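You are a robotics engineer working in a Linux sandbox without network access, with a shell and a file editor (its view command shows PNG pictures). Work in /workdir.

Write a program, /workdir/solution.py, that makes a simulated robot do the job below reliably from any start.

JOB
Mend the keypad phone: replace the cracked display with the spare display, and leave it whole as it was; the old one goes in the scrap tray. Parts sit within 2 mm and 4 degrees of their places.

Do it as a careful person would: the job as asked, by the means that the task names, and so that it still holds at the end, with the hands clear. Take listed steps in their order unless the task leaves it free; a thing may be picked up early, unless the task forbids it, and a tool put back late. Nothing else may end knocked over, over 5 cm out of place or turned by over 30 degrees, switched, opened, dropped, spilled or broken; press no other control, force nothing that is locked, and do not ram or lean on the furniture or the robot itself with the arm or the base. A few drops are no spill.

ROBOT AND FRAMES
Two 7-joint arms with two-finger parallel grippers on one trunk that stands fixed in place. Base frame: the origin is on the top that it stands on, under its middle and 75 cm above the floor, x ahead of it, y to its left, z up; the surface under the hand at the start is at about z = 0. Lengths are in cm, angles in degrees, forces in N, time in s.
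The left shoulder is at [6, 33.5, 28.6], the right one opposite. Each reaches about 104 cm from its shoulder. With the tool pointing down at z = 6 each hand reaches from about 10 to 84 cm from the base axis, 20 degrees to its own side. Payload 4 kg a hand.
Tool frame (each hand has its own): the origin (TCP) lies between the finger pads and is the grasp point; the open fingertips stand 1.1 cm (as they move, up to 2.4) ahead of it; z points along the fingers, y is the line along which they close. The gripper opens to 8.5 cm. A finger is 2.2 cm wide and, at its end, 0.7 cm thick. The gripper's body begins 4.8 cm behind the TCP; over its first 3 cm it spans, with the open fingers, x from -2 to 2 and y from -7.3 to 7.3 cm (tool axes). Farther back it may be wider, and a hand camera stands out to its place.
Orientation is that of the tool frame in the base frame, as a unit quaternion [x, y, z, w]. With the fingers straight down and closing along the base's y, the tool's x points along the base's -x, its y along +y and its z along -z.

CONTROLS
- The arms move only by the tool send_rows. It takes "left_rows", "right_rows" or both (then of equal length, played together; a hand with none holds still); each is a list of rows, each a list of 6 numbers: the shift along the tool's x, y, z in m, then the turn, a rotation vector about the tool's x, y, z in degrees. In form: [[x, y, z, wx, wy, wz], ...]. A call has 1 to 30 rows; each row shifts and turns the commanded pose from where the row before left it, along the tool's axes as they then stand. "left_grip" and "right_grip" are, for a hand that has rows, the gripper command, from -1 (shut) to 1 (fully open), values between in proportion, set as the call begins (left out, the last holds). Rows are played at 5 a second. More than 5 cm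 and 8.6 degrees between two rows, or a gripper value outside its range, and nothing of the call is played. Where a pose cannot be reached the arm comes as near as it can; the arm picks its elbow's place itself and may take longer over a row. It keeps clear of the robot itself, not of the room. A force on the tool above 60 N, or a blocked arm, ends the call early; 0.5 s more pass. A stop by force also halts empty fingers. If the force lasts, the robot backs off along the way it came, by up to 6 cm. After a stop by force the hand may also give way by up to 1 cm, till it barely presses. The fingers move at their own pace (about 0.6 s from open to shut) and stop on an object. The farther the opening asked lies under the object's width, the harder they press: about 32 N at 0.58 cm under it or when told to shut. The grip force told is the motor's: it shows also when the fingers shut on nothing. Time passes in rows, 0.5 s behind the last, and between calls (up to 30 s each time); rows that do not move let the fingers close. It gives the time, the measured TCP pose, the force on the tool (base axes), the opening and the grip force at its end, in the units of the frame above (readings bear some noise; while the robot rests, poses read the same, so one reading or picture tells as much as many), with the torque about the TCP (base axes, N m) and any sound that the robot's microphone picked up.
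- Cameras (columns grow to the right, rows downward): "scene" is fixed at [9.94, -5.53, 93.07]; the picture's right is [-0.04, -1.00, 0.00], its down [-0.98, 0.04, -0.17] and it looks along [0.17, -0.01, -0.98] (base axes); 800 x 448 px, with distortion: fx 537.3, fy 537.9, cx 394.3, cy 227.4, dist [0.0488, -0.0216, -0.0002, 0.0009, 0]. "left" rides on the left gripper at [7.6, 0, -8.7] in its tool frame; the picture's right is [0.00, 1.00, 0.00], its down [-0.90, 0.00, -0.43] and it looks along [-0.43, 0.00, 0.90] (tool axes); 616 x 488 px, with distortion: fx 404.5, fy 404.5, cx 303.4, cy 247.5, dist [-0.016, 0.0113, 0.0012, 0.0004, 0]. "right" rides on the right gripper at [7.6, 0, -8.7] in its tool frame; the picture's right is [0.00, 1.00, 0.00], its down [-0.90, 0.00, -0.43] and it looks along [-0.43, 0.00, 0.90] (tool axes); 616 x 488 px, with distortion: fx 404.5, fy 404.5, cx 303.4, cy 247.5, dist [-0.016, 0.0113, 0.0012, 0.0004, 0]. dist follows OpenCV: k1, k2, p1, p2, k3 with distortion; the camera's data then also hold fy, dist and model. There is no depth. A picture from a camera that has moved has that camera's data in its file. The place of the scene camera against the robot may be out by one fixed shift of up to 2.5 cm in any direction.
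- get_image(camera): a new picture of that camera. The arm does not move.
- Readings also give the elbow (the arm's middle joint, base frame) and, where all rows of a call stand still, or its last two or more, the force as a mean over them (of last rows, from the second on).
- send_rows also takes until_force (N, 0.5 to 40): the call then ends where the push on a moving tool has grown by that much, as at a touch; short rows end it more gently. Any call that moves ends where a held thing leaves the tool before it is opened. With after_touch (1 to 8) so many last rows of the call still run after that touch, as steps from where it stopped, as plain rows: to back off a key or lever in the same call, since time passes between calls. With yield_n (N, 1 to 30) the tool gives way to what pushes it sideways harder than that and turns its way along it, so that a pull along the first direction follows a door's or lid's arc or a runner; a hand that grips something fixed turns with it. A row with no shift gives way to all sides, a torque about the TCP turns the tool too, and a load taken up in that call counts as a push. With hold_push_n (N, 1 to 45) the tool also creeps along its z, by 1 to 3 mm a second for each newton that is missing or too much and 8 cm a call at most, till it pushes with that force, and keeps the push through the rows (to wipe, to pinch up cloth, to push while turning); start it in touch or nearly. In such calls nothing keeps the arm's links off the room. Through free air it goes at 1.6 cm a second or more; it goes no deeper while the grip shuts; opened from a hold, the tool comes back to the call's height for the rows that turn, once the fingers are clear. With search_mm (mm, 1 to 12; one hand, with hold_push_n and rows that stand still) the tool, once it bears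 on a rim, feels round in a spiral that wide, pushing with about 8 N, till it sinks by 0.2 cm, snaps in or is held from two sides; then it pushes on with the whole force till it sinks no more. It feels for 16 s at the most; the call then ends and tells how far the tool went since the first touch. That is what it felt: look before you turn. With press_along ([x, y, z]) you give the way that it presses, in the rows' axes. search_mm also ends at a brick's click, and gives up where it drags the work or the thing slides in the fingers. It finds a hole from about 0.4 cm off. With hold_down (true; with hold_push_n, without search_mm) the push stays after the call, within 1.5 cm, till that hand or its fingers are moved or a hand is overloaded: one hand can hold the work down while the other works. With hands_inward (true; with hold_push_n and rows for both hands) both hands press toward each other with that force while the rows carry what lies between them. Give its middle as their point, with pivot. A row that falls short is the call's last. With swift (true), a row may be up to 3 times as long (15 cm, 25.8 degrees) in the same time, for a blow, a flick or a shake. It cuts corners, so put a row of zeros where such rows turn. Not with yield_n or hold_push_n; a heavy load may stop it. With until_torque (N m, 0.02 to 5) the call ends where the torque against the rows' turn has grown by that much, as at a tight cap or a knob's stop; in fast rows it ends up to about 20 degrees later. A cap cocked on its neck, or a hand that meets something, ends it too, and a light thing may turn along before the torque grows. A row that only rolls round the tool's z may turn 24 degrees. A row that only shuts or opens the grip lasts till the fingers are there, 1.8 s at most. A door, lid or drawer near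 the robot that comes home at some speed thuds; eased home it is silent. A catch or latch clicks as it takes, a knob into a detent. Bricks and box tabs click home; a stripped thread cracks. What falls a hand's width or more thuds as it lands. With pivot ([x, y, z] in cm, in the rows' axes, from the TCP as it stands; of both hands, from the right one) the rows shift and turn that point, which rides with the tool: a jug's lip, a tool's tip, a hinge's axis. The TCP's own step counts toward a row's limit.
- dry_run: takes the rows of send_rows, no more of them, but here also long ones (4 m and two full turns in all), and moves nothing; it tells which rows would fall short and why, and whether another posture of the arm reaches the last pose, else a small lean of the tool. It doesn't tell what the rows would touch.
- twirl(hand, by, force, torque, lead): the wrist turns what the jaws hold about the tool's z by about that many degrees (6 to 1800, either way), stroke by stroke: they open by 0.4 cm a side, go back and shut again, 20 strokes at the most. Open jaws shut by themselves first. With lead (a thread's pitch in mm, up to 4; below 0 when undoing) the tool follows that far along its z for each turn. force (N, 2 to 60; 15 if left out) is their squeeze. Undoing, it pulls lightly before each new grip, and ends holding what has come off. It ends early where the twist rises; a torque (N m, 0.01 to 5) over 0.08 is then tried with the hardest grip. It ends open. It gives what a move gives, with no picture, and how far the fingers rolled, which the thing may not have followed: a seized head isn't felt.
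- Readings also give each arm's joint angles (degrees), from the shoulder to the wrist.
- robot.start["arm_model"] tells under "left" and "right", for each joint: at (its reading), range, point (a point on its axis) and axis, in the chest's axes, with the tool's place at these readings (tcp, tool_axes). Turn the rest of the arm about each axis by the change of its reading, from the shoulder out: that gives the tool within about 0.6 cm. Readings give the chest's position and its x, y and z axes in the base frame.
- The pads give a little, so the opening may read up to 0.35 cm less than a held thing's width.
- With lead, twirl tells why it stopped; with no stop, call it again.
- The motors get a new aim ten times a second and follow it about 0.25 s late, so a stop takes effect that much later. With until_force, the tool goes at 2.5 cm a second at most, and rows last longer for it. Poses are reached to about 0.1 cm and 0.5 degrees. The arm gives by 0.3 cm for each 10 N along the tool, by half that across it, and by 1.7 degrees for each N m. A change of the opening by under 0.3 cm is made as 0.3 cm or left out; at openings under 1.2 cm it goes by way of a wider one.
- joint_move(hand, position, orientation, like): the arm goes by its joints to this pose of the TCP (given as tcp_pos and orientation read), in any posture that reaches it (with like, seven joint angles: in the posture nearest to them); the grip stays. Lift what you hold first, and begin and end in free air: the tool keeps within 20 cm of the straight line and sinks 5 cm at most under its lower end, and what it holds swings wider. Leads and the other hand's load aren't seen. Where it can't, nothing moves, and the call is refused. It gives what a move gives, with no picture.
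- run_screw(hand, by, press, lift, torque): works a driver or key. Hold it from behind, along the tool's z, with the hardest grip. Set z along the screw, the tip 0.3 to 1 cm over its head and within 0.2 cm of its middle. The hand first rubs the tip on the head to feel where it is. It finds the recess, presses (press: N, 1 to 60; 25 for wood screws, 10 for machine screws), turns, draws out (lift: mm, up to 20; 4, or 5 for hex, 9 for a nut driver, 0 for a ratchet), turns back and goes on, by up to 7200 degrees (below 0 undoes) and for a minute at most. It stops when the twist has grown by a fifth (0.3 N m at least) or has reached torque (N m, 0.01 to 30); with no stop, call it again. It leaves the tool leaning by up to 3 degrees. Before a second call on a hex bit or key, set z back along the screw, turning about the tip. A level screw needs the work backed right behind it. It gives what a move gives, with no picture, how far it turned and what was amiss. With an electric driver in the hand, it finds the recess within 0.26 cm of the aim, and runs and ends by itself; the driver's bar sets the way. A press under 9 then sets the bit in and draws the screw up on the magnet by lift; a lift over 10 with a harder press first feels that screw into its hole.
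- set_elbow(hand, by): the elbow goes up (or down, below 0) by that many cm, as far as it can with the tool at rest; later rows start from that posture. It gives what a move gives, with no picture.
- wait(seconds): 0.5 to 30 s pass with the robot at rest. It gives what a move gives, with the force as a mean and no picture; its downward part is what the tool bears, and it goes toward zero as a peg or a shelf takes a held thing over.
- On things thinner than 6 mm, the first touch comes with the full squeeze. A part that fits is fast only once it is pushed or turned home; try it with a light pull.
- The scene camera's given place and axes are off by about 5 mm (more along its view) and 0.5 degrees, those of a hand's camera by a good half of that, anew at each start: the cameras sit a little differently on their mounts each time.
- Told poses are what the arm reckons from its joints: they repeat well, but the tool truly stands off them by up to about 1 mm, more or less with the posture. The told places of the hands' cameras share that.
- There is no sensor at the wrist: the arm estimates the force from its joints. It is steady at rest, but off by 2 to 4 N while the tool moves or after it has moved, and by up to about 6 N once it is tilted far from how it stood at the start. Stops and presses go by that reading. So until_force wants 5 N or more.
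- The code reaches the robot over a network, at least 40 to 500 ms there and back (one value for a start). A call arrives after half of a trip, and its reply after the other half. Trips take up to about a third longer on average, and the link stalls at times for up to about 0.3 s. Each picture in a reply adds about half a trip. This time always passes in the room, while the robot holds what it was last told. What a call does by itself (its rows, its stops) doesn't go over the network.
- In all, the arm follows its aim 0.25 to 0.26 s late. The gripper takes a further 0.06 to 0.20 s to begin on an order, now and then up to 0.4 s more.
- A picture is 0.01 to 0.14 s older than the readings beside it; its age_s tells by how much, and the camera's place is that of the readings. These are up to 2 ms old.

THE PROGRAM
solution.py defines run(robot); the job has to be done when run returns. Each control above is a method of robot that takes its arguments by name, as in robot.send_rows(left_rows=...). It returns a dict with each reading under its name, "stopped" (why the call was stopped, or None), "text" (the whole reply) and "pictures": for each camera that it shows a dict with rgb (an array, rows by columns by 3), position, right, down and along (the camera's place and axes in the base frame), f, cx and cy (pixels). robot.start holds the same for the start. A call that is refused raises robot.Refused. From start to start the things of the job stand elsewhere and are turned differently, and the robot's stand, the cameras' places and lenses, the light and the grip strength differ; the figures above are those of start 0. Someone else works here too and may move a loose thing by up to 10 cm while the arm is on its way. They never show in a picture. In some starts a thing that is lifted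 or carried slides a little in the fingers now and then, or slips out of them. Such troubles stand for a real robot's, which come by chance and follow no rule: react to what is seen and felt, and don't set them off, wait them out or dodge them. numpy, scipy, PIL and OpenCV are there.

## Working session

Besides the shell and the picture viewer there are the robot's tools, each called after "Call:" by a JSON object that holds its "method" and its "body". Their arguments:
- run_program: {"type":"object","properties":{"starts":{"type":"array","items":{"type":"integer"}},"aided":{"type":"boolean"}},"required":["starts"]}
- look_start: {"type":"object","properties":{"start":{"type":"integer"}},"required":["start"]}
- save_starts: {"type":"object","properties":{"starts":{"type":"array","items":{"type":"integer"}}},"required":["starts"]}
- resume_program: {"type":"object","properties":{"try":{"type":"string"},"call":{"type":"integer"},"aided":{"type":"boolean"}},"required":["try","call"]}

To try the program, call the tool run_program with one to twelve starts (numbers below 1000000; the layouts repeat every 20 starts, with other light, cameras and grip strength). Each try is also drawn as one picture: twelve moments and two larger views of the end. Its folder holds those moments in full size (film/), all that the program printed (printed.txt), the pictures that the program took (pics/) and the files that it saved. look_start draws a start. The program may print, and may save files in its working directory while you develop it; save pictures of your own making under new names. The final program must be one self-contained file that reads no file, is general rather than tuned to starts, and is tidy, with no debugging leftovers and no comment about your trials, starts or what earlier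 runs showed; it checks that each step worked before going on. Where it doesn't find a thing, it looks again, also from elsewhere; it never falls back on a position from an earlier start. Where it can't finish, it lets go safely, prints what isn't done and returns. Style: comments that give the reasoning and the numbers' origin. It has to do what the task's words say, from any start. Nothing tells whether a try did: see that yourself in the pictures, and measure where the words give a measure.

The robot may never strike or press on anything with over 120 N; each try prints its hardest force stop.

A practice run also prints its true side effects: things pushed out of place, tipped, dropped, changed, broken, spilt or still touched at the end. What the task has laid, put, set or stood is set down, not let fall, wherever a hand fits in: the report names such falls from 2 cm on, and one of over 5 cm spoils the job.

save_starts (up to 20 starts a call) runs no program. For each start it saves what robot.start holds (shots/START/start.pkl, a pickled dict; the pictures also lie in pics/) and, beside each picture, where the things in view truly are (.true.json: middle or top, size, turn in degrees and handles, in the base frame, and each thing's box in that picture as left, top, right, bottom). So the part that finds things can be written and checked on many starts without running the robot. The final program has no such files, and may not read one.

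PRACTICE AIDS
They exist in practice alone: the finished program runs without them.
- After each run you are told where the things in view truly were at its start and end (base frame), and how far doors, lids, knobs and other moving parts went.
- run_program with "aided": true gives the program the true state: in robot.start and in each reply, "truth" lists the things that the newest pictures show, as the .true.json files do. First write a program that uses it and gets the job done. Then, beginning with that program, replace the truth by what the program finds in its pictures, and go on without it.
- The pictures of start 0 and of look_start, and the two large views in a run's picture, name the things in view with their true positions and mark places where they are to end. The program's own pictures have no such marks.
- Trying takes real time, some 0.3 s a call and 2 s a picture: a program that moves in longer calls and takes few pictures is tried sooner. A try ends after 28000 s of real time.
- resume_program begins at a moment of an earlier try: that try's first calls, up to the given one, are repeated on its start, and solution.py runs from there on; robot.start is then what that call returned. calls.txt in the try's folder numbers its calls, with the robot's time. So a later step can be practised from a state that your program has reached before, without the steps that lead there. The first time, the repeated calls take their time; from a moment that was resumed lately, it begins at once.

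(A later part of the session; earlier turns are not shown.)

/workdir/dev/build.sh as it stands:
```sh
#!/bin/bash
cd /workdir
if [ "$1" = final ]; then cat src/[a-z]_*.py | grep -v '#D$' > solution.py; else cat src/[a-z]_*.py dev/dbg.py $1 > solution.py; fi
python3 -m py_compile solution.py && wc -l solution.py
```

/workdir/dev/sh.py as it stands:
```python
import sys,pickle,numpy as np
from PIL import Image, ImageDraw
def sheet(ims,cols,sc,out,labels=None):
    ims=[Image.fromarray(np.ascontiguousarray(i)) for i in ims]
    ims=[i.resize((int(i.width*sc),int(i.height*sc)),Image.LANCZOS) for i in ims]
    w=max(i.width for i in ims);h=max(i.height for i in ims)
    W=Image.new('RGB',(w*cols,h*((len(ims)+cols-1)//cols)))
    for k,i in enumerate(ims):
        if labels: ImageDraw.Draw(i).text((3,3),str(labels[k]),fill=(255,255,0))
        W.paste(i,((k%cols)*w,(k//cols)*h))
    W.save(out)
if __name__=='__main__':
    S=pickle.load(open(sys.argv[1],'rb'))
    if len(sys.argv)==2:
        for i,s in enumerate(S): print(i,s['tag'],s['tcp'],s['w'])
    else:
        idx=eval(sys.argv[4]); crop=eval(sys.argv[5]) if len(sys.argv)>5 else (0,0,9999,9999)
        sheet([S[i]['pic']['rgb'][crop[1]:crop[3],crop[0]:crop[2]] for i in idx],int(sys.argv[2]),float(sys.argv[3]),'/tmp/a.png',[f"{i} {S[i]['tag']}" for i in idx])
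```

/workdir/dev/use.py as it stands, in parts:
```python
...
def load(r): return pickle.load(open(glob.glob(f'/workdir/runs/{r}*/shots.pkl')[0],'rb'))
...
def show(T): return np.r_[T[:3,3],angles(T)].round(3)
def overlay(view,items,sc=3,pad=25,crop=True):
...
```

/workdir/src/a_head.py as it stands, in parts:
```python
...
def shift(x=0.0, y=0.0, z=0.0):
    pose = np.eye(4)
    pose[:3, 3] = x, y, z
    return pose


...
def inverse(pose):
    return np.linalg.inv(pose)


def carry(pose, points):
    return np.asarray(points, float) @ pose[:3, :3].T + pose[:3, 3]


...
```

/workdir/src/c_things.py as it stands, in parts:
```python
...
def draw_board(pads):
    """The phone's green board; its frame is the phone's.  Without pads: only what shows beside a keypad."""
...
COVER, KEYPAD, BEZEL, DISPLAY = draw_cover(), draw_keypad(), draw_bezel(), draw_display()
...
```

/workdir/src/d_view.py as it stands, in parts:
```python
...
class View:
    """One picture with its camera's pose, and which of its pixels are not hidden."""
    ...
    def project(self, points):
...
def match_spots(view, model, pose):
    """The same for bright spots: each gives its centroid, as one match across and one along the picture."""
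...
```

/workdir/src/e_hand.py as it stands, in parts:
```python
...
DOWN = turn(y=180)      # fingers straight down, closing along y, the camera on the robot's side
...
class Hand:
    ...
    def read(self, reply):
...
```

```bash
cd /workdir; cat src/f_job.py; cat dev/dbg.py; cat dev/use.py
```

```text
# ------------------------------------------------------------------ the job

class Part:
    def __init__(self, name, model, seat, width, opening, depth, play, presser=None, accept=None):
        self.name, self.model, self.accept = name, model, accept
        self.seat = shift(seat[0], 0, seat[1])      # its pose on the board
        self.width, self.opening = width, opening   # where it is gripped, and the opening that goes round it
        self.depth = depth                          # how far under its top the fingertips go
        self.play = play                            # how far off it may be and still go onto its seat
        self.presser = presser                      # if it snaps on: the opening that puts a fingertip on each side
        self.pose, self.sure = None, False          # where it was last, and whether it should still be there
        self.seated = True
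        self.misses = 0                             # failed grips in a row

    def grip(self, along=0.0, deeper=0.0):
        """The tool's pose in the part's frame while it holds it."""
        return shift(along, 0, tip_reach(self.width) - self.depth - deeper) @ DOWN

    def offset(self, pose):
        """For a pose in the phone's frame: its worst corner's sideways miss of the seat, and its height over it."""
        corners = self.model.corners()[::2]
        errors = carry(inverse(self.seat) @ pose, corners) - corners
        return abs(errors[:, :2]).max(), errors[:, 2].mean()


CRACKED = 0.03          # cracks cover about a tenth of the broken screen
BOARD_HEIGHT = 1.95     # over the table
CARRY, HOVER = 3.3, 4.2     # the phone's keys, the highest things about, are 2.7 high; a fall from here is short
ATTEMPTS = 8
SHOULDER = np.array([6.0, 33.5])
# Points on the table to look at, one after the other, for a thing that is not where it was.
OUTLOOKS = [(28, 0), (26, 18), (26, -20), (38, 10), (38, -16), (16, 8), (16, -12), (30, 32)]


class Job:
    def __init__(self, robot):
        self.robot, self.hand = robot, Hand(robot, "left")
        # The keypad is held by its keys, just above its thin base; the displays at their very foot,
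        # since the rounded fingertips ride over an edge that they overlap by less than 2 mm.
        self.cover = Part("cover", COVER, (0, 0.639), 5.0, 6.0, 0.60, 0.10, presser=4.2)
        self.keypad = Part("keypad", KEYPAD, (-2.606, 0.746), 3.7, 4.7, 0.30, 0.06)
        self.bezel = Part("bezel", BEZEL, (2.696, 0.443), 4.3, 5.1, 0.34, 0.07, presser=3.3)
        self.cracked = Part("cracked display", DISPLAY, (2.707, 0.388), 3.6, 4.15, 0.38, 0.06,
                            accept=lambda view, pose: crack_share(view, pose) > CRACKED)
        self.spare = Part("spare display", DISPLAY, (2.707, 0.388), 3.6, 4.4, 0.38, 0.06,
                          accept=lambda view, pose: crack_share(view, pose) < CRACKED)
        self.spare.seated = False
        self.parts = [self.cover, self.keypad, self.bezel, self.cracked, self.spare]
        self.phone = self.mat = self.tray = None
        self.table = 0.0
        self.overviews = []     # pictures from high up, to tell bare places by
        self.taken = []         # places that turned out not to be free

    def steps(self):
        yield "find the phone, the mat and the tray", self.get_ready
        for part in (self.cover, self.keypad, self.bezel):
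            yield f"take off the {part.name}", lambda part=part: self.take_off(part)
        yield "put the cracked display in the scrap tray", self.scrap
        for part in (self.spare, self.bezel, self.keypad, self.cover):
            yield f"fit the {part.name}", lambda part=part: self.put_in(part)

    # ---- looking

    def overview(self, point, distance):
        """A picture of a point on the table from that far above, or None where the arm can't get there."""
        # The camera is 7.6 short of the TCP and 8.7 over it; at 17 degrees the point shows above the fingers.
        target = shift(min(point[0] + 7.6 - 0.3 * distance, 38), point[1], self.table + distance - 8.7) @ DOWN
        self.hand.rise(self.table + 8)
        if not self.hand.reaches(target):
            return None
        self.hand.go(target, within=1, width=OPEN)
        self.overviews.append(self.hand.look())
        return self.overviews[-1]

    def seek(self, name, model, near, tops, **options):
        """Look for a thing: round where it was, from two heights, and then all over the table."""
        looks = [] if near is None else [(near[:2, 3], 19, 11), (near[:2, 3], 30, 18)]
        for point, distance, radius in looks + [(point, 32, 20) for point in OUTLOOKS]:
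            view = self.overview(point, distance)
            pose = None if view is None else find(view, model, shift(*point, self.table), radius, 180,
                                                  rises=tops, **options)
            if pose is not None and -0.7 < pose[2, 3] - self.table < 5 and tilt_of(pose) < 50:
                return pose
        raise Trouble(f"the {name} is nowhere to be seen")

    def seek_part(self, part):
        # It may lie on the table or the mat, on the ribs or the fixture's plate, or on the phone.
        tops = part.model.height + np.array([0.15, 1.05, 2.1])
        part.pose = self.seek(part.name, part.model, part.pose, tops, accept=part.accept)
        part.sure = True

    def seek_level(self, name, model, near):
        """A big flat thing seen in part can be mistaken, so it gets a second look from right above."""
        rough = self.seek(name, model, near, [model.height], spread=LEVEL, sight=0.25)
        return levelled(self.seek(name, model, rough, [model.height], spread=LEVEL, sight=0.5))

    def locate(self, part):
        """Bring the open hand over a part and measure where it lies; gives the picture."""
        for _ in range(5):
            if not part.sure:
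                self.seek_part(part)
            top = carry(part.pose, part.model.corners())[:, 2].max()
            self.hand.travel(levelled(part.pose) @ part.grip(), max(self.table + HOVER, top + 1), part.opening)
            view = self.hand.look()
            pose = find(view, part.model, part.pose, 2.0, 15, accept=part.accept)
            part.sure = pose is not None
            if part.sure:
                distance, angle = apart(pose, part.pose)
                part.pose = pose
                note("  located", part.name, show(pose), truth=part.name)  #D
                if distance < 0.6 and angle < 5:
                    return view
        raise Trouble(f"the {part.name} can't be made out from close by")

    def watch_load(self):
        """Measure how the held part lies in the fingers now; gives the picture."""
        hand = self.hand
        view = hand.look()
        pose = find(view, hand.load.model, hand.tool @ hand.hold, 0.9, 6)
        if pose is None:
            pose = find(view, hand.load.model, hand.tool @ hand.hold, 3.0, 30, rises=(0, -0.8))
        if pose is None:
            raise Trouble(f"the {hand.load.name} can't be made out in the fingers")
        hand.hold, hand.load.pose = inverse(hand.tool) @ pose, pose
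        note("  hold", show(hand.load.grip() @ hand.hold), hand.width, truth=hand.load.name)  #D
        return view

    def watch_phone(self, view, part):
        """Measure the phone in the picture that shows a part over it; gives the part's pose on the phone.

        The phone has a few mm of play in its fixture, so only the phone's own features will do."""
        for near, far, right, left in part.model.solids:
            view.hide(carry(part.pose, block((near, far), (right, left), (-part.model.height / 2, 0))))
        model = draw_board(pads=not self.keypad.seated)
        for under in (self.bezel, self.keypad):
            if under.seated:
                model.add(under.model, under.seat)
        pose = find(view, model, levelled(self.phone), 0.7, 3, LEVEL, sight=0.15)
        if pose is None:
            raise Trouble(f"the phone can't be made out under the {part.name}")
        self.phone = pose
        note("  on phone", show(inverse(part.seat) @ inverse(pose) @ part.pose), np.round(part.offset(inverse(pose) @ part.pose), 3), "phone", show(pose))  #D
        return inverse(pose) @ part.pose

    # ---- picking up and setting down

    def pick(self, part):
        hand = self.hand
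        if hand.load is not part:
            self.locate(part)
            # Small tilts are the fit's noise.  After a failed grip, try it a little elsewhere.
            pose = part.pose if tilt_of(part.pose) > 3 else levelled(part.pose)
            along, deeper = [(0, 0), (0, 0.07), (-0.2, -0.05), (0.2, 0.12)][part.misses % 4]
            grip = part.grip(along * part.model.length, deeper)
            part.misses += 1
            hand.go(pose @ shift(z=part.depth + 0.4) @ grip, step=1.0, within=0.1)
            for _ in range(3):
                touched = hand.move(pose @ grip, step=0.15, touch=TOUCH)
                high = -(inverse(pose @ grip) @ hand.tool)[2, 3]
                if touched or abs(high) < 0.05:
                    break
            note("  at grip", show(inverse(pose @ grip) @ hand.tool), touched, hand.force)  #D
            if high > 0.25:
                raise Trouble(f"a finger landed on something beside the {part.name}")
            hand.set_width(part.width - 0.75)       # 0.6 under its width gives the full squeeze
            note("  gripped", hand.width, hand.squeeze, hand.force)  #D
            if not hand.grips(part) or hand.width > part.width + 0.3:
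                hand.set_width(part.opening)
                raise Trouble(f"the fingers closed badly on the {part.name}")
            hand.load, hand.hold = part, inverse(hand.tool) @ part.pose
            part.seated, part.misses = False, 0
            hand.move(shift(z=1.0) @ hand.tool, step=0.25)      # slowly: a snapped part lets go with a jerk
        hand.rise(self.table + CARRY)
        self.watch_load()

    def release(self):
        part, self.hand.load = self.hand.load, None
        part.pose, part.sure = self.hand.tool @ self.hand.hold, True
        self.hand.set_width(part.opening)

    def lower(self, place):
        """Lower the load till it rests, at a pose; tells whether that was at the height expected."""
        hand = self.hand
        target = place @ inverse(hand.hold)
        touched = hand.move(shift(z=0.5) @ target, step=0.4, touch=TOUCH)
        touched = touched or hand.move(shift(z=-0.6) @ target, step=0.12, touch=TOUCH)
        note("  lowered", touched, show(inverse(place) @ hand.tool @ hand.hold), hand.force)  #D
        return touched and abs(hand.tool[2, 3] - target[2, 3]) < 0.25

    def free_place(self, part):
        """Where a part can wait: on the mat if there is room in reach, or else on the table by the phone."""
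        # On the ribs a short part lies across two of them.  The pale bezel shows badly on the table.
        rib_x = RIBS[1] if part is self.cover else (RIBS[1] + RIBS[2]) / 2
        ribs = [self.mat @ shift(rib_x, y, RIB_HEIGHT) for y in (4.6, 3, -4.6, -3, 1.5, -1.5)]
        flat = [self.mat @ shift(x, y) for y in (3.5, 1.5, -1.5, -4.5) for x in (-6.3, -4)]
        level = shift(*self.phone[:2, 3], self.table) @ turn(z=yaw_of(self.phone))
        table = sorted((level @ shift(x, y) for x in range(-16, 11, 2) for y in range(-20, 25, 2)),
                       key=lambda pose: apart(pose, level)[0])
        groups = [flat, table, ribs] if part is self.keypad else [ribs, flat, table]
        blocked = [outline(level, 9.5, 4.5), outline(self.tray, 6.5, 6)] + self.taken    # the fixture, the tray
        blocked += [outline(other.pose, other.model.length / 2, other.model.width / 2)
                    for other in self.parts if other is not part and other.pose is not None]
        half_x, half_y = part.model.length / 2 + 0.7, part.model.width / 2 + 1.7      # room for the fingers
        for group in groups:
            for ground in group:
                shape = outline(ground, half_x, half_y)
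                place = ground @ shift(z=part.model.height)
                # The upright hand can't come nearer to the shoulder than about 22.
                if (np.linalg.norm(ground[:2, 3] - SHOULDER) > 23.5 and ground[0, 3] > 11
                        and not any(cv2.intersectConvexConvex(shape, other)[0] > 0 for other in blocked)
                        and (group is not table or any(is_bare(view, ground, half_x, half_y) for view in self.overviews))
                        and self.hand.reaches(place @ inverse(self.hand.hold))):
                    return place
        raise Trouble(f"there is no free place for the {part.name}")

    def stow(self, part):
        hand = self.hand
        place = self.free_place(part)
        hand.travel(place @ inverse(hand.hold), self.table + CARRY)
        self.watch_load()
        hand.travel(place @ inverse(hand.hold), self.table + CARRY)
        if not self.lower(place):
            self.taken.append(outline(place, 1, 1))
            raise Trouble(f"the place for the {part.name} was not free")
        self.release()
        self.locate(part)

    # ---- the steps

    def get_ready(self):
        # The hands start close over the standing leaflet (26.5 high): up first, then back.
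        for hand, y in ((Hand(self.robot, "right"), -42), (self.hand, 5)):
            hand.rise(33)
            hand.go(shift(28, y, max(hand.tool[2, 3], 34)) @ DOWN, within=1, width=OPEN)
        if not any(self.overview(point, 32) and self.hand.calibrate() for point in OUTLOOKS):
            raise Trouble("the fingers can't be made out")
        self.overviews = []
        self.seek_part(self.cover)
        self.mat = self.seek_level("parts mat", MAT, None)
        self.seek_part_on_mat()
        self.tray = self.seek_level("scrap tray", TRAY, None)
        self.locate(self.cover)
        self.phone = levelled(self.cover.pose) @ inverse(self.cover.seat)
        self.table = self.phone[2, 3] - BOARD_HEIGHT
        for part in self.parts[1:4]:
            part.pose, part.sure = self.phone @ part.seat, True
        note("mat", show(self.mat), "tray", show(self.tray), "spare", show(self.spare.pose), "table", self.table)  #D

    def seek_part_on_mat(self):
        self.spare.pose = self.mat @ shift(-5.5, -4.5)
        self.seek_part(self.spare)

    def take_off(self, part):
        self.pick(part)
        self.stow(part)

    def scrap(self):
        hand, part = self.hand, self.cracked
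        if hand.load or not self.in_tray(part):
            self.pick(part)
            for _ in range(4):
                place = shift(*self.tray[:2, 3], self.table + 0.4 + part.model.height) @ turn(z=yaw_of(self.phone))
                hand.travel(place @ inverse(hand.hold), self.table + CARRY)
                tray = find(self.watch_load(), TRAY, self.tray, 11, 90, LEVEL, sight=0.2)
                if tray is None:
                    raise Trouble("the scrap tray is gone")
                shifted, self.tray = apart(tray, self.tray)[0], levelled(tray)
                if shifted < 1:
                    break
            if not self.lower(place):
                raise Trouble("the display did not come to rest on the tray's floor")
            self.release()
        self.locate(part)
        if not self.in_tray(part):
            raise Trouble("the cracked display is not in the tray")

    def in_tray(self, part):
        return part.sure and abs(carry(inverse(self.tray) @ part.pose, part.model.corners())[:, :2]).max() < 5.2

    def put_in(self, part):
        hand = self.hand
        self.pick(part)
        hand.travel(self.phone @ part.seat @ inverse(hand.hold), self.table + CARRY)
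        self.watch_phone(self.watch_load(), part)
        distance, angle = apart(part.grip() @ hand.hold, np.eye(4))
        if angle > 7 or distance > 0.25 * part.model.length or abs((part.grip() @ hand.hold)[2, 3]) > 0.2:
            self.stow(part)
            raise Trouble(f"the {part.name} has slid in the fingers; it needs a new grip")
        self.steer(part, 0.8, 0.12)
        for _ in range(4):
            self.steer(part, 0.32, part.play / 2)
            hand.move(self.phone @ part.seat @ shift(z=-0.3) @ inverse(hand.hold) if 0 else shift(z=-0.8) @ hand.tool, step=0.1, touch=TOUCH)
            miss, height = part.offset(self.watch_phone(self.watch_load(), part))
            note("  touched", hand.force)  #D
            if miss < 0.9 * part.play and height < 0.25:
                break
            hand.move(shift(z=0.4) @ hand.tool)
        else:
            raise Trouble(f"the {part.name} won't go onto its seat")
        hand.heard = ""
        if part.presser:
            hand.move(shift(z=-1.2) @ hand.tool, step=0.1, touch=18)
            note("  pushed", hand.force, hand.heard, show(inverse(self.phone @ part.seat) @ hand.tool @ hand.hold))  #D
            self.ease_off()
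        self.release()
        if part.presser:
            self.press(part)
        view = self.locate(part)
        pose = self.watch_phone(view, part)
        miss, height = part.offset(pose)
        if miss > 1.3 * part.play or abs(height) > 0.08 or tilt_of(pose) > 1.2:
            raise Trouble(f"the {part.name} is not down on its seat")
        part.seated, part.seat = True, levelled(pose) if part is self.keypad else part.seat

    def ease_off(self):
        self.hand.move(shift(z=0.03 * max(self.hand.force[2] - 5, 0)) @ self.hand.tool, step=0.2)
        note("  eased", self.hand.force)  #D

    def steer(self, part, height, within):
        """Bring the held part square over its seat, at a height; the joints stick by about 0.4 mm, so it may take a few goes."""
        hand = self.hand
        for attempt in range(7):
            hand.move(self.phone @ part.seat @ shift(z=height) @ inverse(hand.hold), step=0.3, touch=8)
            miss, _ = part.offset(self.watch_phone(self.watch_load(), part))
            if miss < within * (1 + 0.1 * attempt):
                return

    def press(self, part):
        hand = self.hand
        top = part.pose @ shift(z=tip_reach(part.presser)) @ DOWN
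        hand.go(shift(z=0.9) @ top, step=1.0)
        hand.set_width(part.presser)
        hand.go(shift(z=0.5) @ top, within=0.08)
        hand.move(shift(z=-0.5) @ top, step=0.1, touch=TOUCH)
        note("  press touch", hand.force, show(inverse(self.phone @ part.seat) @ hand.tool @ shift(z=tip_reach(hand.width)) @ DOWN))  #D
        hand.move(shift(z=-1.5) @ hand.tool, step=0.1, touch=22)
        note("  pressed", hand.force, hand.heard, show(inverse(self.phone @ part.seat) @ hand.tool @ shift(z=tip_reach(hand.width)) @ DOWN))  #D

    def withdraw(self):
        self.hand.rise(self.table + 8)
        self.hand.go(shift(28, 15, 25) @ DOWN, within=1)


def outline(pose, half_x, half_y):
    corners = [(half_x, half_y, 0), (half_x, -half_y, 0), (-half_x, -half_y, 0), (-half_x, half_y, 0)]
    return carry(pose, corners)[:, :2].astype(np.float32)


def run(robot):
    job = Job(robot)
    for name, step in job.steps():
        for _ in range(ATTEMPTS):
            note("STEP", name)  #D
            try:
                step()
                break
            except Trouble as trouble:
                print(f"{name}: {trouble}")
        else:
            print("Not done:", name)
            break
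    job.withdraw()

# ---- development wrapper
import pickle, traceback
np.set_printoptions(precision=3,suppress=True,linewidth=220)
def show(T): return np.r_[T[:3,3],angles(T)].round(3)
REC=[]; STATE={'truth':None,'n':0,'t':0,'known':{}}
NAMES={'cover':'phone cover','bezel':'display bezel'}
def note(*a,view=None,hand=None,model=None,fits=None,truth=None):
    if hand is not None:
        REC.append(dict(pic=view.picture,camera=view.camera.copy(),tool=hand.tool.copy(),w=hand.width,free=view.free>0,truth=STATE['truth'],finds=[],call=STATE['n'])); return
    if fits is not None:
        if REC: REC[-1]['finds'].append((next((k for k in('COVER','KEYPAD','BEZEL','DISPLAY','MAT','TRAY') if globals()[k] is model),'PHONE'),[(f.pose,f.match,f.sight) for f in fits[:3]]))
        a=(f'    #{len(REC)-1} c{STATE["n"]}',REC[-1]['finds'][-1][0],*a[1:])
    if truth and STATE['truth']:
        a+=tuple(f"TRUE {x['centre']} {x['yaw']+90:.0f} t{x['tilt']}" for x in STATE['truth'] if x['name']==NAMES.get(truth,truth))
    if a and a[0]=='STEP': a+=(f"[call {STATE['n']} t {STATE['t']}]",)
    print(*a)
class Spy:
    def __init__(s,r): s.r=r; s.start=r.start; s.Refused=r.Refused
    def __getattr__(s,k):
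        f=getattr(s.r,k)
        def call(**kw):
            o=f(**kw); STATE['n']+=1; STATE['t']=o.get('t',STATE['t'])
            for l in o.get('text','').splitlines():
                if l.startswith('heard'): print('    <',l,'>')
            t=o.get('truth')
            if t is not None and k=='get_image':
                STATE['truth']=t=t['things'] if isinstance(t,dict) else t
                for x in t:
                    if x['name'] in('parts mat','scrap tray','leaflet'):
                        p=STATE['known'].get(x['name'])
                        if p and np.hypot(p[0]-x['centre'][0],p[1]-x['centre'][1])>.3: print('  !! MOVED',x['name'],p,x['centre'],x['yaw'])
                        STATE['known'][x['name']]=x['centre']
            return o
        return call
_run=run
def run(robot):
    try: _run(Spy(robot))
    except Exception: traceback.print_exc(file=__import__('sys').stdout)
    for r in REC: r['free']=np.packbits(r['free'])
    pickle.dump(REC,open('rec.pkl','wb'))
    print('END calls',STATE['n'],'pictures',len(REC),'t',STATE['t'])
import sys,os,pickle,glob
sys.path.insert(0,'/workdir/dev')
for f in sorted(glob.glob('/workdir/src/[a-z]_*.py')): exec(compile(open(f).read(),f,'exec'))
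from sh import sheet
np.set_printoptions(precision=3,suppress=True,linewidth=200)
def load(r): return pickle.load(open(glob.glob(f'/workdir/runs/{r}*/shots.pkl')[0],'rb'))
def tool_of(s):
    T=shift(*s['tcp']); T[:3,:3]=s['R']; return T
def show(T): return np.r_[T[:3,3],angles(T)].round(3)
def overlay(view,items,sc=3,pad=25,crop=True):
    im=cv2.resize(view.picture['rgb'],None,fx=sc,fy=sc,interpolation=cv2.INTER_CUBIC); fr=cv2.resize(view.free,None,fx=sc,fy=sc,interpolation=cv2.INTER_NEAREST)
    im[fr<.5]=(im[fr<.5]*.7+np.array([0,0,70])).astype(np.uint8); allp=[]
    for m,T in items:
        if len(m.edges):
            pl,w,f,c=match_edges(view,m,T,2); px=view.project(carry(T,pl)); miss=(px*w).sum(1)-f
            for p,mm,cc in zip(px,miss,c): cv2.circle(im,tuple(((p+.5)*sc-.5).round().astype(int)),1+(sc>2),(0,255,255) if abs(mm)<.8 and cc>.1 else (255,0,255),-1)
            allp.append(px)
        if len(m.spots):
            px=view.project(carry(T,m.spots[:,:3])); allp.append(px)
            for p in px: cv2.circle(im,tuple(((p+.5)*sc-.5).round().astype(int)),2,(0,0,255),-1)
    if crop and allp:
        a=np.vstack(allp)
        if len(a):
            lo=np.maximum(a.min(0)-pad,0).astype(int)*sc; hi=(a.max(0)+pad).astype(int)*sc; im=im[lo[1]:hi[1],lo[0]:hi[0]]
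    return im
LASTF=[]
def note(*a,**k):
    if 'fits' in k: LASTF[:]=k['fits']
def hide_fingers(v,T,w):
    tip=float(np.interp(w,[0,2,3.6,4.2,5,6,7,8.5],[2.44,2.44,2.32,2.25,2.11,1.92,1.66,1.1])); h=w/2
    for sd in (-1,1):
        v.hide(carry(T,block((-1.15,1.15),(sd*(h-.03),sd*(h+.8)),(tip+.03,tip-3.8))))
        v.hide(carry(T,np.vstack([block((-1.0,1.0),(sd*(h+.3),sd*(h+1.7)),[tip-1]),block((-1.9,1.9),(sd*(h+.3),sd*(h+4)),[tip-6])])))
```

```bash
cd /workdir; sed -i 's/hand.move(self.phone @ part.seat @ shift(z=-0.3) @ inverse(hand.hold) if 0 else shift(z=-0.8) @ hand.tool/hand.move(shift(z=-0.8) @ hand.tool/' src/f_job.py; dev/build.sh
```

```text
1024 solution.py
```

Call:
{"method": "run_program", "body": {"starts": [1], "aided": true}}

```text
start 1: the program ran to its end; ended at 125 s after 110 calls; force stops 0; side effects: kp bezel is still touched; picture: runs/016_start1/film.png
truly, at the start (base frame, cm): spare display middle [21.8, 12.2, 1.3], turned -85.0 degrees; keypad middle [26.2, -5.0, 2.3], turned -90.0 degrees; display bezel middle [31.3, -5.0, 2.2], turned -90.0 degrees; phone cover middle [28.8, -5.0, 2.2], turned -90.0 degrees; cracked display middle [31.5, -5.0, 2.2], turned -90.0 degrees; scrap top [25.2, -22.2, 0.4], turned -66.0 degrees; leaflet middle [55.9, -4.3, 13.3], turned -85.0 degrees; parts mat middle [26.9, 17.1, 0.6], turned -85.0 degrees; keypad phone middle [28.8, -5.0, 1.5], turned -90.0 degrees; scrap tray middle [25.2, -22.2, 1.1], turned -66.0 degrees
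truly, at the end (base frame, cm): spare display middle [21.8, 12.2, 1.3], turned -85.0 degrees; keypad middle [31.6, 12.9, 1.4], turned -86.0 degrees; display bezel middle [27.7, 15.0, 23.0], turned -89.0 degrees; phone cover middle [29.7, 22.0, 1.4], turned -86.0 degrees; cracked display middle [31.5, -5.0, 2.2], turned -90.0 degrees; scrap top [25.2, -22.2, 0.4], turned -66.0 degrees; parts mat middle [26.9, 17.1, 0.6], turned -85.0 degrees; keypad phone middle [28.8, -5.0, 1.5], turned -90.0 degrees; leaflet middle [55.9, -4.3, 13.3], turned -85.0 degrees; scrap tray middle [25.2, -22.2, 1.1], turned -66.0 degrees; shield can middle [44.5, 47.2, 1.2], turned -90.0 degrees; short cover plate middle [26.1, 51.2, 1.2], turned -90.0 degrees; aerial module middle [35.9, 51.4, 1.3], turned -90.0 degrees
at [35.3, 53.0, 0.6] [26.9, 17.1, 0.6] -85.0
  !! MOVED parts mat [26.9, 17.1, 0.6] [35.3, 53.0, 0.6] -90.0
    #22 c91 KEYPAD ['0.98/1.00', '0.53/1.00', '0.13/1.00']
  located keypad [31.636 12.868  1.735 -0.445 -0.267  4.172] TRUE [31.6, 12.9, 1.4] 4 t0
STEP take off the bezel [call 91 t 103.1]
  !! MOVED parts mat [35.3, 53.0, 0.6] [26.9, 17.1, 0.6] -85.0
    #23 c93 BEZEL ['0.98/1.00', '0.37/1.00', '0.36/1.00']
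  located bezel [31.51  -4.978  2.355 -0.019 -0.421 -0.131] TRUE [31.2, -5.0, 2.2] 0 t0
  at grip [ 0.03  -0.002 -0.023 -0.    -0.229  0.327] False [-1.  -2.  -0.4]
  gripped 4.32 33.2 [-1.2 -2.1 -0.3]
    < heard: pop >
    #24 c101 BEZEL ['0.86/0.78', '0.85/0.78', '0.57/0.79']
  hold [ 0.086  0.005  0.021 -0.442 -0.519  0.164] 4.32 TRUE [31.3, -4.9, 3.7] 0 t0
take off the bezel: there is no free place for the bezel
STEP take off the bezel [call 101 t 113.5]
    #25 c102 BEZEL ['0.76/0.78', '0.75/0.78', '0.74/0.78']
  hold [ 0.072  0.004  0.036 -0.07  -0.395  0.123] 4.32 TRUE [31.3, -5.0, 3.7] 0 t0
take off the bezel: there is no free place for the bezel
STEP take off the bezel [call 102 t 113.5]
    #26 c103 BEZEL ['0.77/0.78', '0.77/0.78', '0.74/0.79']
  hold [ 0.073  0.003  0.035  0.002 -0.381  0.13 ] 4.32 TRUE [31.3, -5.0, 3.7] 0 t0
take off the bezel: there is no free place for the bezel
STEP take off the bezel [call 103 t 113.5]
    #27 c104 BEZEL ['0.78/0.79']
  hold [ 0.065  0.003  0.043  0.256 -0.281  0.124] 4.32 TRUE [31.3, -5.0, 3.7] 0 t0
take off the bezel: there is no free place for the bezel
STEP take off the bezel [call 104 t 113.5]
    #28 c105 BEZEL ['0.77/0.78']
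  hold [ 0.069  0.003  0.039  0.106 -0.326  0.123] 4.32 TRUE [31.3, -5.0, 3.7] 0 t0
take off the bezel: there is no free place for the bezel
STEP take off the bezel [call 105 t 113.5]
    #29 c106 BEZEL ['0.79/0.78', '0.78/0.78', '0.72/0.79']
  hold [ 0.073  0.004  0.033 -0.139 -0.319  0.104] 4.32 TRUE [31.3, -5.0, 3.7] 0 t0
take off the bezel: there is no free place for the bezel
STEP take off the bezel [call 106 t 113.5]
    #30 c107 BEZEL ['0.76/0.78']
  hold [ 0.068  0.003  0.04   0.174 -0.293  0.115] 4.32 TRUE [31.3, -5.0, 3.7] 0 t0
take off the bezel: there is no free place for the bezel
STEP take off the bezel [call 107 t 113.5]
    #31 c108 BEZEL ['0.77/0.78']
  hold [ 0.067  0.002  0.041  0.179 -0.278  0.107] 4.32 TRUE [31.3, -5.0, 3.7] 0 t0
take off the bezel: there is no free place for the bezel
Not done: take off the bezel
END calls 110 pictures 32 t 124.8
```

```bash
cd /workdir; cat runs/016_start1/printed.txt | head -80; ls runs/016_start1 runs/016_start1/pics | head -60
```

```text
STEP find the phone, the mat and the tray [call 0 t 0]
  calibrate [ 0.331 -0.328 -0.543  0.005 -0.002  0.002] 0.78
    #2 c10 COVER ['0.91/1.00', '0.91/1.00', '0.88/1.00']
    #3 c13 MAT ['0.97/0.92', '0.60/0.93', '0.18/1.00']
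  !! MOVED parts mat [26.9, 17.1, 0.6] [35.3, 53.0, 0.6] -90.0
    #4 c16 MAT ['0.98/0.87', '0.76/0.96', '0.56/0.84']
  !! MOVED parts mat [35.3, 53.0, 0.6] [26.9, 17.1, 0.6] -85.0
  !! MOVED parts mat [26.9, 17.1, 0.6] [35.3, 53.0, 0.6] -90.0
    #5 c19 DISPLAY ['0.97/1.00', '0.97/1.00', '0.97/1.00']
  !! MOVED parts mat [35.3, 53.0, 0.6] [26.9, 17.1, 0.6] -85.0
    #6 c22 TRAY ['0.07/0.62', '0.02/0.70', '0.00/0.55']
  !! MOVED parts mat [26.9, 17.1, 0.6] [35.3, 53.0, 0.6] -90.0
    #7 c25 TRAY []
  !! MOVED parts mat [35.3, 53.0, 0.6] [26.9, 17.1, 0.6] -85.0
    #8 c28 TRAY ['0.98/1.00', '0.19/1.00', '0.12/1.00']
    #9 c31 TRAY ['0.98/1.00', '0.37/0.88', '0.10/1.00']
    #10 c33 COVER ['0.96/1.00', '0.08/1.00', '0.07/1.00']
  located cover [28.883 -5.038  2.626 -0.121 -0.272 -0.201] TRUE [28.8, -5.0, 2.2] 0 t0
mat [27.023 17.116  0.17   0.     0.     4.61 ] tray [ 25.301 -22.254   2.123   0.      0.     24.388] spare [21.888 12.218  1.471 -0.142 -0.282  4.557] table 0.03704581846316657
STEP take off the cover [call 33 t 39.7]
    #11 c36 COVER ['0.95/1.00', '0.09/1.00', '0.08/1.00']
  located cover [28.881 -5.021  2.639  0.445 -0.087 -0.171] TRUE [28.8, -5.0, 2.2] 0 t0
  at grip [-0.089  0.021 -0.021  0.344  0.114  0.287] False [-3.6  0.3 -0.1]
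  gripped 5.0 33.8 [-3.7  0.3  0.1]
    < heard: pop >
    #12 c42 COVER ['0.97/0.94']
  hold [-0.09   0.009 -0.079 -0.018 -0.516  0.182] 5.0 TRUE [28.8, -5.0, 3.7] 0 t0
  !! MOVED parts mat [26.9, 17.1, 0.6] [35.3, 53.0, 0.6] -90.0
    #13 c45 COVER ['0.94/0.95']
  hold [-0.088  0.006 -0.082 -0.216 -0.58   0.057] 5.0 TRUE [29.6, 22.0, 3.8] 5 t1
  lowered True [-0.031  0.032  0.069 -0.197 -0.123  0.148] [-2.  -1.3  0.9]
  !! MOVED parts mat [35.3, 53.0, 0.6] [26.9, 17.1, 0.6] -85.0
  !! MOVED parts mat [26.9, 17.1, 0.6] [35.3, 53.0, 0.6] -90.0
    #14 c52 COVER ['0.87/1.00', '0.14/1.00', '0.11/1.00']
  located cover [29.795 21.965  1.738 -0.141 -0.411  4.235] TRUE [29.7, 22.0, 1.4] 4 t0
STEP take off the keypad [call 52 t 60.6]
  !! MOVED parts mat [35.3, 53.0, 0.6] [26.9, 17.1, 0.6] -85.0
    #15 c55 KEYPAD ['0.98/1.00', '0.59/1.00', '0.61/0.81']
  located keypad [26.145 -5.052  2.656 -0.166 -0.152 -0.452] TRUE [26.2, -5.0, 2.3] 0 t0
  at grip [-0.035 -0.017 -0.015  0.001  0.344 -0.338] False [-1.7 -0.2 -0.5]
  gripped 3.64 31.5 [-1.6  0.2 -0.1]
    #16 c62 KEYPAD ['0.81/0.91']
  hold [ 0.314 -0.018 -0.367 -0.177 -3.678  0.139] 3.64 TRUE [26.1, -5.0, 3.8] 0 t0
    #17 c66 KEYPAD ['0.78/0.91']
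  hold [ 0.321 -0.018 -0.374 -0.164 -3.62   0.102] 3.64 TRUE [34.5, -15.1, 4.2] 0 t3
  lowered False [ 0.024  0.039 -0.285  0.287 -0.065 -0.05 ] [-0.3  0.6  4.1]
take off the keypad: the place for the keypad was not free
STEP take off the keypad [call 69 t 80.5]
    #18 c72 KEYPAD ['0.78/0.91']
  hold [ 0.322 -0.019 -0.376 -0.18  -3.626  0.06 ] 3.64 TRUE [34.6, -15.0, 4.2] 0 t3
    #19 c75 KEYPAD ['0.79/0.91']
  hold [ 0.316 -0.018 -0.368 -0.218 -3.533  0.044] 3.64 TRUE [38.6, -21.0, 4.1] 0 t3
  lowered False [ 0.005 -0.018 -0.287  0.227 -0.324 -0.221] [-2.7  0.3  2.4]
take off the keypad: the place for the keypad was not free
STEP take off the keypad [call 78 t 89.8]
    #20 c80 KEYPAD ['0.79/0.91']
  hold [ 0.316 -0.019 -0.368 -0.211 -3.535  0.022] 3.64 TRUE [38.6, -21.0, 3.9] 0 t3
  !! MOVED parts mat [26.9, 17.1, 0.6] [35.3, 53.0, 0.6] -90.0
    #21 c84 KEYPAD ['0.81/0.91']
  hold [ 0.319 -0.017 -0.373 -0.155 -3.492  0.071] 3.64 TRUE [31.6, 13.0, 4.0] 5 t3
  lowered True [-0.003 -0.021 -0.157  0.098  0.168 -0.3  ] [-1.9  0.3  1.9]
  !! MOVED parts mat [35.3, 53.0, 0.6] [26.9, 17.1, 0.6] -85.0
  !! MOVED parts mat [26.9, 17.1, 0.6] [35.3, 53.0, 0.6] -90.0
    #22 c91 KEYPAD ['0.98/1.00', '0.53/1.00', '0.13/1.00']
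  located keypad [31.636 12.868  1.735 -0.445 -0.267  4.172] TRUE [31.6, 12.9, 1.4] 4 t0
STEP take off the bezel [call 91 t 103.1]
  !! MOVED parts mat [35.3, 53.0, 0.6] [26.9, 17.1, 0.6] -85.0
    #23 c93 BEZEL ['0.98/1.00', '0.37/1.00', '0.36/1.00']
  located bezel [31.51  -4.978  2.355 -0.019 -0.421 -0.131] TRUE [31.2, -5.0, 2.2] 0 t0
  at grip [ 0.03  -0.002 -0.023 -0.    -0.229  0.327] False [-1.  -2.  -0.4]
  gripped 4.32 33.2 [-1.2 -2.1 -0.3]
    < heard: pop >
    #24 c101 BEZEL ['0.86/0.78', '0.85/0.78', '0.57/0.79']
  hold [ 0.086  0.005  0.021 -0.442 -0.519  0.164] 4.32 TRUE [31.3, -4.9, 3.7] 0 t0
take off the bezel: there is no free place for the bezel
STEP take off the bezel [call 101 t 113.5]
    #25 c102 BEZEL ['0.76/0.78', '0.75/0.78', '0.74/0.78']
  hold [ 0.072  0.004  0.036 -0.07  -0.395  0.123] 4.32 TRUE [31.3, -5.0, 3.7] 0 t0
take off the bezel: there is no free place for the bezel
STEP take off the bezel [call 102 t 113.5]
runs/016_start1:
calls.txt
film
film.png
pics
printed.txt
rec.pkl
solution.py

runs/016_start1/pics:
000_left.json
000_left.png
000_right.json
000_right.png
000_scene.json
000_scene.png
007_left.json
007_left.png
008_left.json
008_left.png
011_left.json
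011_left.png
015_left.json
015_left.png
018_left.json
018_left.png
022_left.json
022_left.png
025_left.json
025_left.png
029_left.json
029_left.png
033_left.json
033_left.png
037_left.json
037_left.png
039_left.json
039_left.png
043_left.json
043_left.png
050_left.json
050_left.png
054_left.json
054_left.png
062_left.json
062_left.png
066_left.json
066_left.png
074_left.json
074_left.png
078_left.json
078_left.png
086_left.json
086_left.png
089_left.json
089_left.png
095_left.json
095_left.png
100_left.json
100_left.png
```

View /workdir/runs/016_start1/film.png

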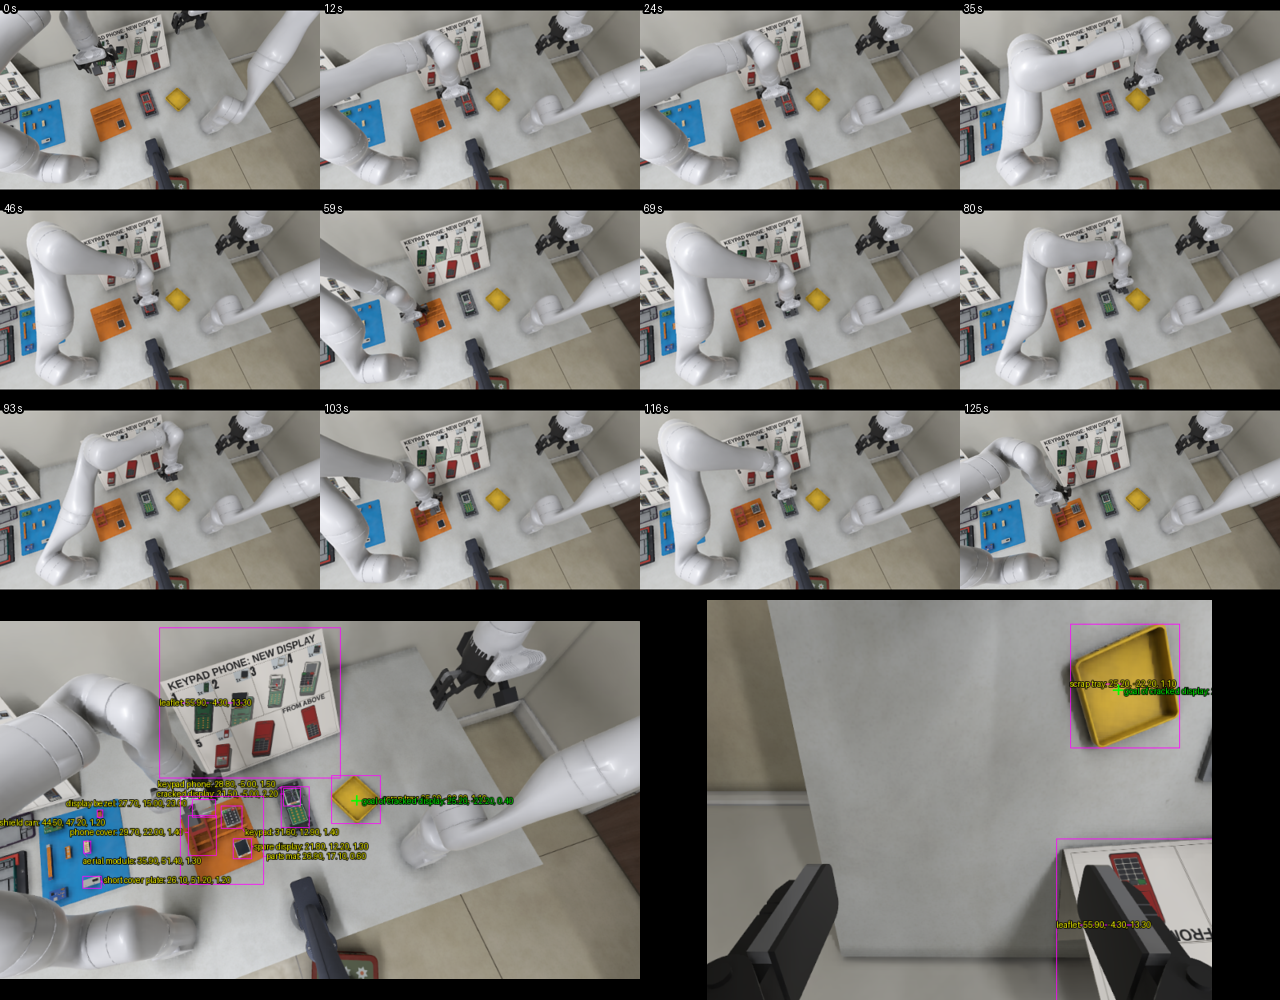

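```bash
cd /workdir; cat >> dev/use.py <<'E'
def rec(r):
    R=pickle.load(open(glob.glob(f'/workdir/runs/{r}*/rec.pkl')[0],'rb')); return R
def rview(e):
    v=View(e['pic'],e['camera']); h,w=v.free.shape
    v.free=np.unpackbits(e['free'])[:h*w].reshape(h,w).astype(np.float32); return v
def model_of(n):
    return globals()[n] if n!='PHONE' else draw_board(True)
E
cat > dev/v.py <<'E'
# usage: v.py run k [k...]  -> /tmp/a.png with best fits overlaid
exec(open('/workdir/dev/use.py').read())
R=rec(sys.argv[1]); ims=[]
raw='raw' in sys.argv; full='full' in sys.argv
for k in [int(a) for a in sys.argv[2:] if a.lstrip('-').isdigit()]:
    e=R[k]; v=rview(e)
    items=[(model_of(n),f[0][0]) for n,f in e['finds'] if f]
    print(k,[(n,show(f[0][0]),round(f[0][1],2)) for n,f in e['finds'] if f])
    if raw: ims.append(e['pic']['rgb'])
    else: ims.append(overlay(v,items,1 if full else 3,crop=not full))
sheet(ims,min(len(ims),2 if len(ims)<=4 else 3),1,'/tmp/a.png')
E
python3 dev/v.py 016 16 21 24 22; cat dev/sh.py
```

```text
16 [('KEYPAD', array([26.46 , -5.038,  3.753, -0.18 , -3.334,  0.025]), np.float64(0.81))]
21 [('KEYPAD', array([31.921, 12.948,  4.024,  0.106,  0.057,  4.768]), np.float64(0.81))]
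24 [('BEZEL', array([31.634, -4.949,  3.929, -0.559, -0.746, -0.295]), np.float64(0.86))]
22 [('KEYPAD', array([31.636, 12.868,  1.735, -0.445, -0.267,  4.172]), np.float64(0.98))]
import sys,pickle,numpy as np
from PIL import Image, ImageDraw
def sheet(ims,cols,sc,out,labels=None):
    ims=[Image.fromarray(np.ascontiguousarray(i)) for i in ims]
    ims=[i.resize((int(i.width*sc),int(i.height*sc)),Image.LANCZOS) for i in ims]
    w=max(i.width for i in ims);h=max(i.height for i in ims)
    W=Image.new('RGB',(w*cols,h*((len(ims)+cols-1)//cols)))
    for k,i in enumerate(ims):
        if labels: ImageDraw.Draw(i).text((3,3),str(labels[k]),fill=(255,255,0))
        W.paste(i,((k%cols)*w,(k//cols)*h))
    W.save(out)
if __name__=='__main__':
    S=pickle.load(open(sys.argv[1],'rb'))
    if len(sys.argv)==2:
        for i,s in enumerate(S): print(i,s['tag'],s['tcp'],s['w'])
    else:
        idx=eval(sys.argv[4]); crop=eval(sys.argv[5]) if len(sys.argv)>5 else (0,0,9999,9999)
        sheet([S[i]['pic']['rgb'][crop[1]:crop[3],crop[0]:crop[2]] for i in idx],int(sys.argv[2]),float(sys.argv[3]),'/tmp/a.png',[f"{i} {S[i]['tag']}" for i in idx])
```

View /tmp/a.png

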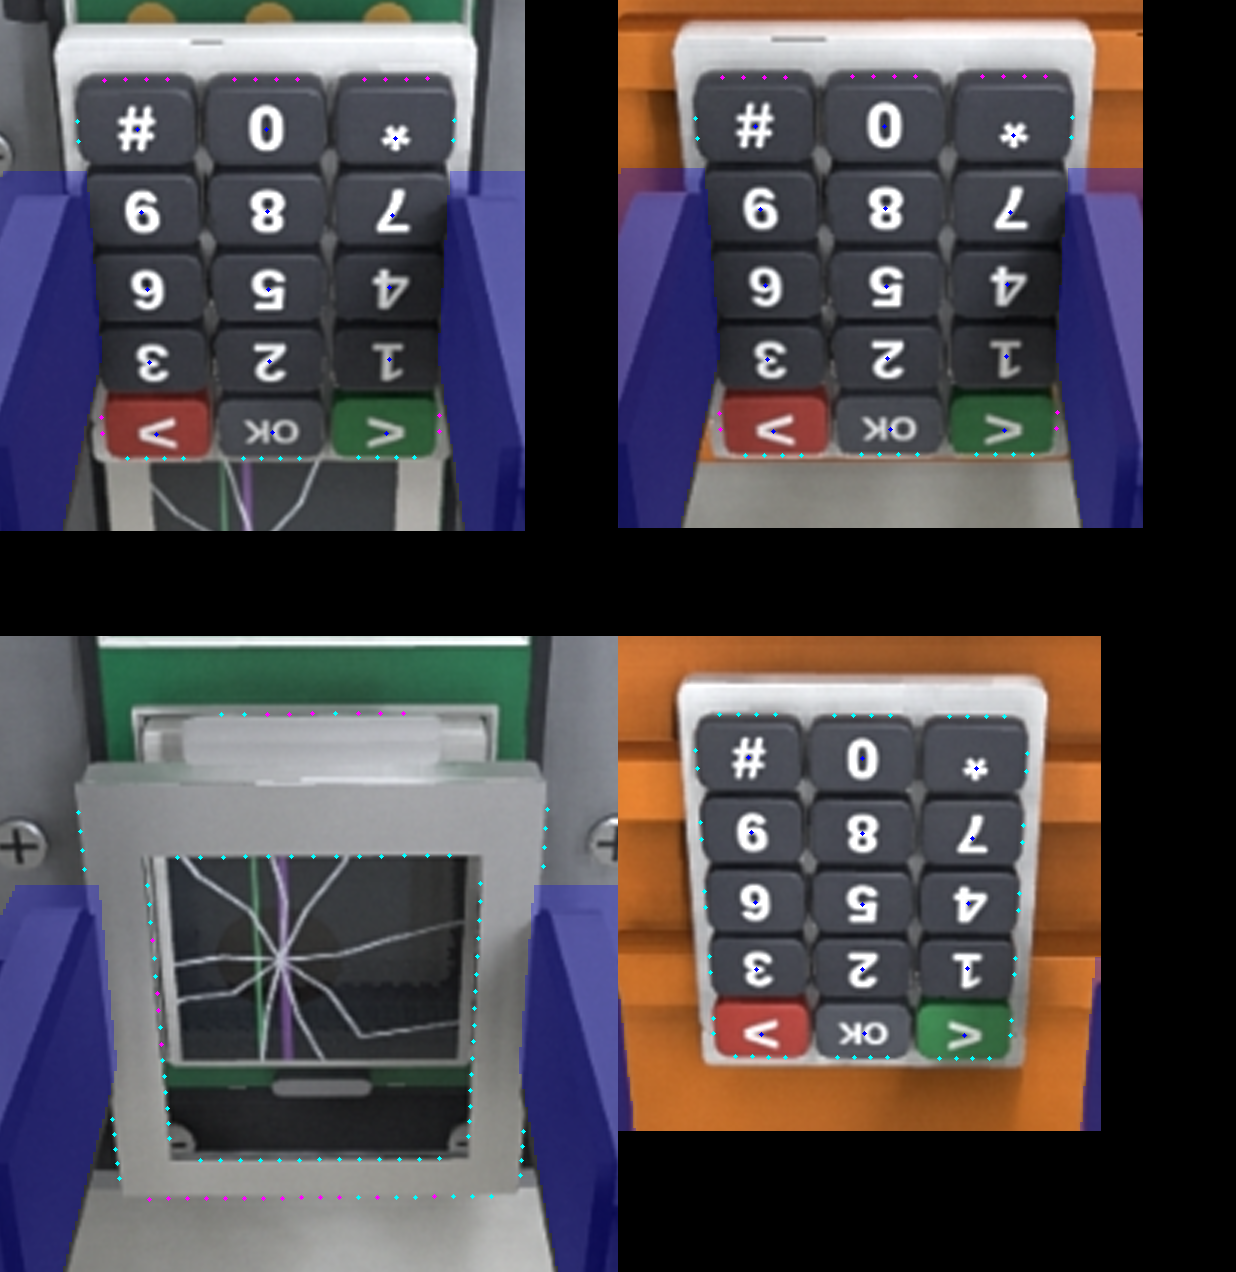

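```bash
cd /workdir; cat > dev/g1.py <<'E'
exec(open('/workdir/dev/use.py').read())
R=rec('016')
for k in (15,16,21,22):
    e=R[k]; v=rview(e); T=e['finds'][0][1][0][0]
    pl,w,f,c=match_spots(v,KEYPAD,T); px=f.reshape(-1,2); pl=pl[::2]
    if k in(16,21): T=e['tool']@inverse(shift(-0.035,0.017,2.32-.3+0.015)@DOWN)
    # back-project on plane z=0 of T
    from scipy.optimize import least_squares
    q=np.array([least_squares(lambda a: v.project(carry(T,[[a[0],a[1],0]]))[0]-p,x[:2]).x for p,x in zip(px,pl)])
    d=q-pl[:,:2]
    print(k,e['w']); print(np.c_[d[:,0].reshape(5,3),d[:,1].reshape(5,3)])
E
python3 dev/g1.py
```

```text
15 4.68
[[ 0.007  0.004  0.002  0.     0.002 -0.005]
 [ 0.003  0.002  0.007  0.004  0.001  0.002]
 [ 0.     0.002 -0.001  0.003  0.001 -0.003]
 [-0.003 -0.004 -0.003  0.002  0.004 -0.004]
 [-0.003 -0.004  0.002  0.001 -0.001 -0.001]]
16 3.64
[[ 0.029  0.023  0.02   0.062  0.01  -0.039]
 [ 0.034  0.026  0.015  0.062  0.011 -0.035]
 [ 0.042  0.039  0.025  0.064  0.013 -0.041]
 [ 0.052  0.041  0.049  0.063  0.015 -0.031]
 [ 0.098  0.059  0.089  0.057  0.004 -0.027]]
21 3.64
[[ 0.027  0.022  0.022  0.065  0.013 -0.037]
 [ 0.032  0.027  0.021  0.063  0.013 -0.034]
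 [ 0.041  0.039  0.027  0.065  0.013 -0.044]
 [ 0.051  0.043  0.051  0.062  0.014 -0.034]
 [ 0.089  0.06   0.075  0.061  0.004 -0.029]]
22 4.76
[[-0.001  0.007  0.009  0.003 -0.001 -0.003]
 [ 0.006  0.004 -0.002  0.001  0.001 -0.002]
 [ 0.001  0.004  0.004  0.001  0.001 -0.001]
 [-0.007 -0.002 -0.011  0.003  0.003  0.001]
 [-0.001 -0.003 -0.004  0.003 -0.002 -0.011]]
```

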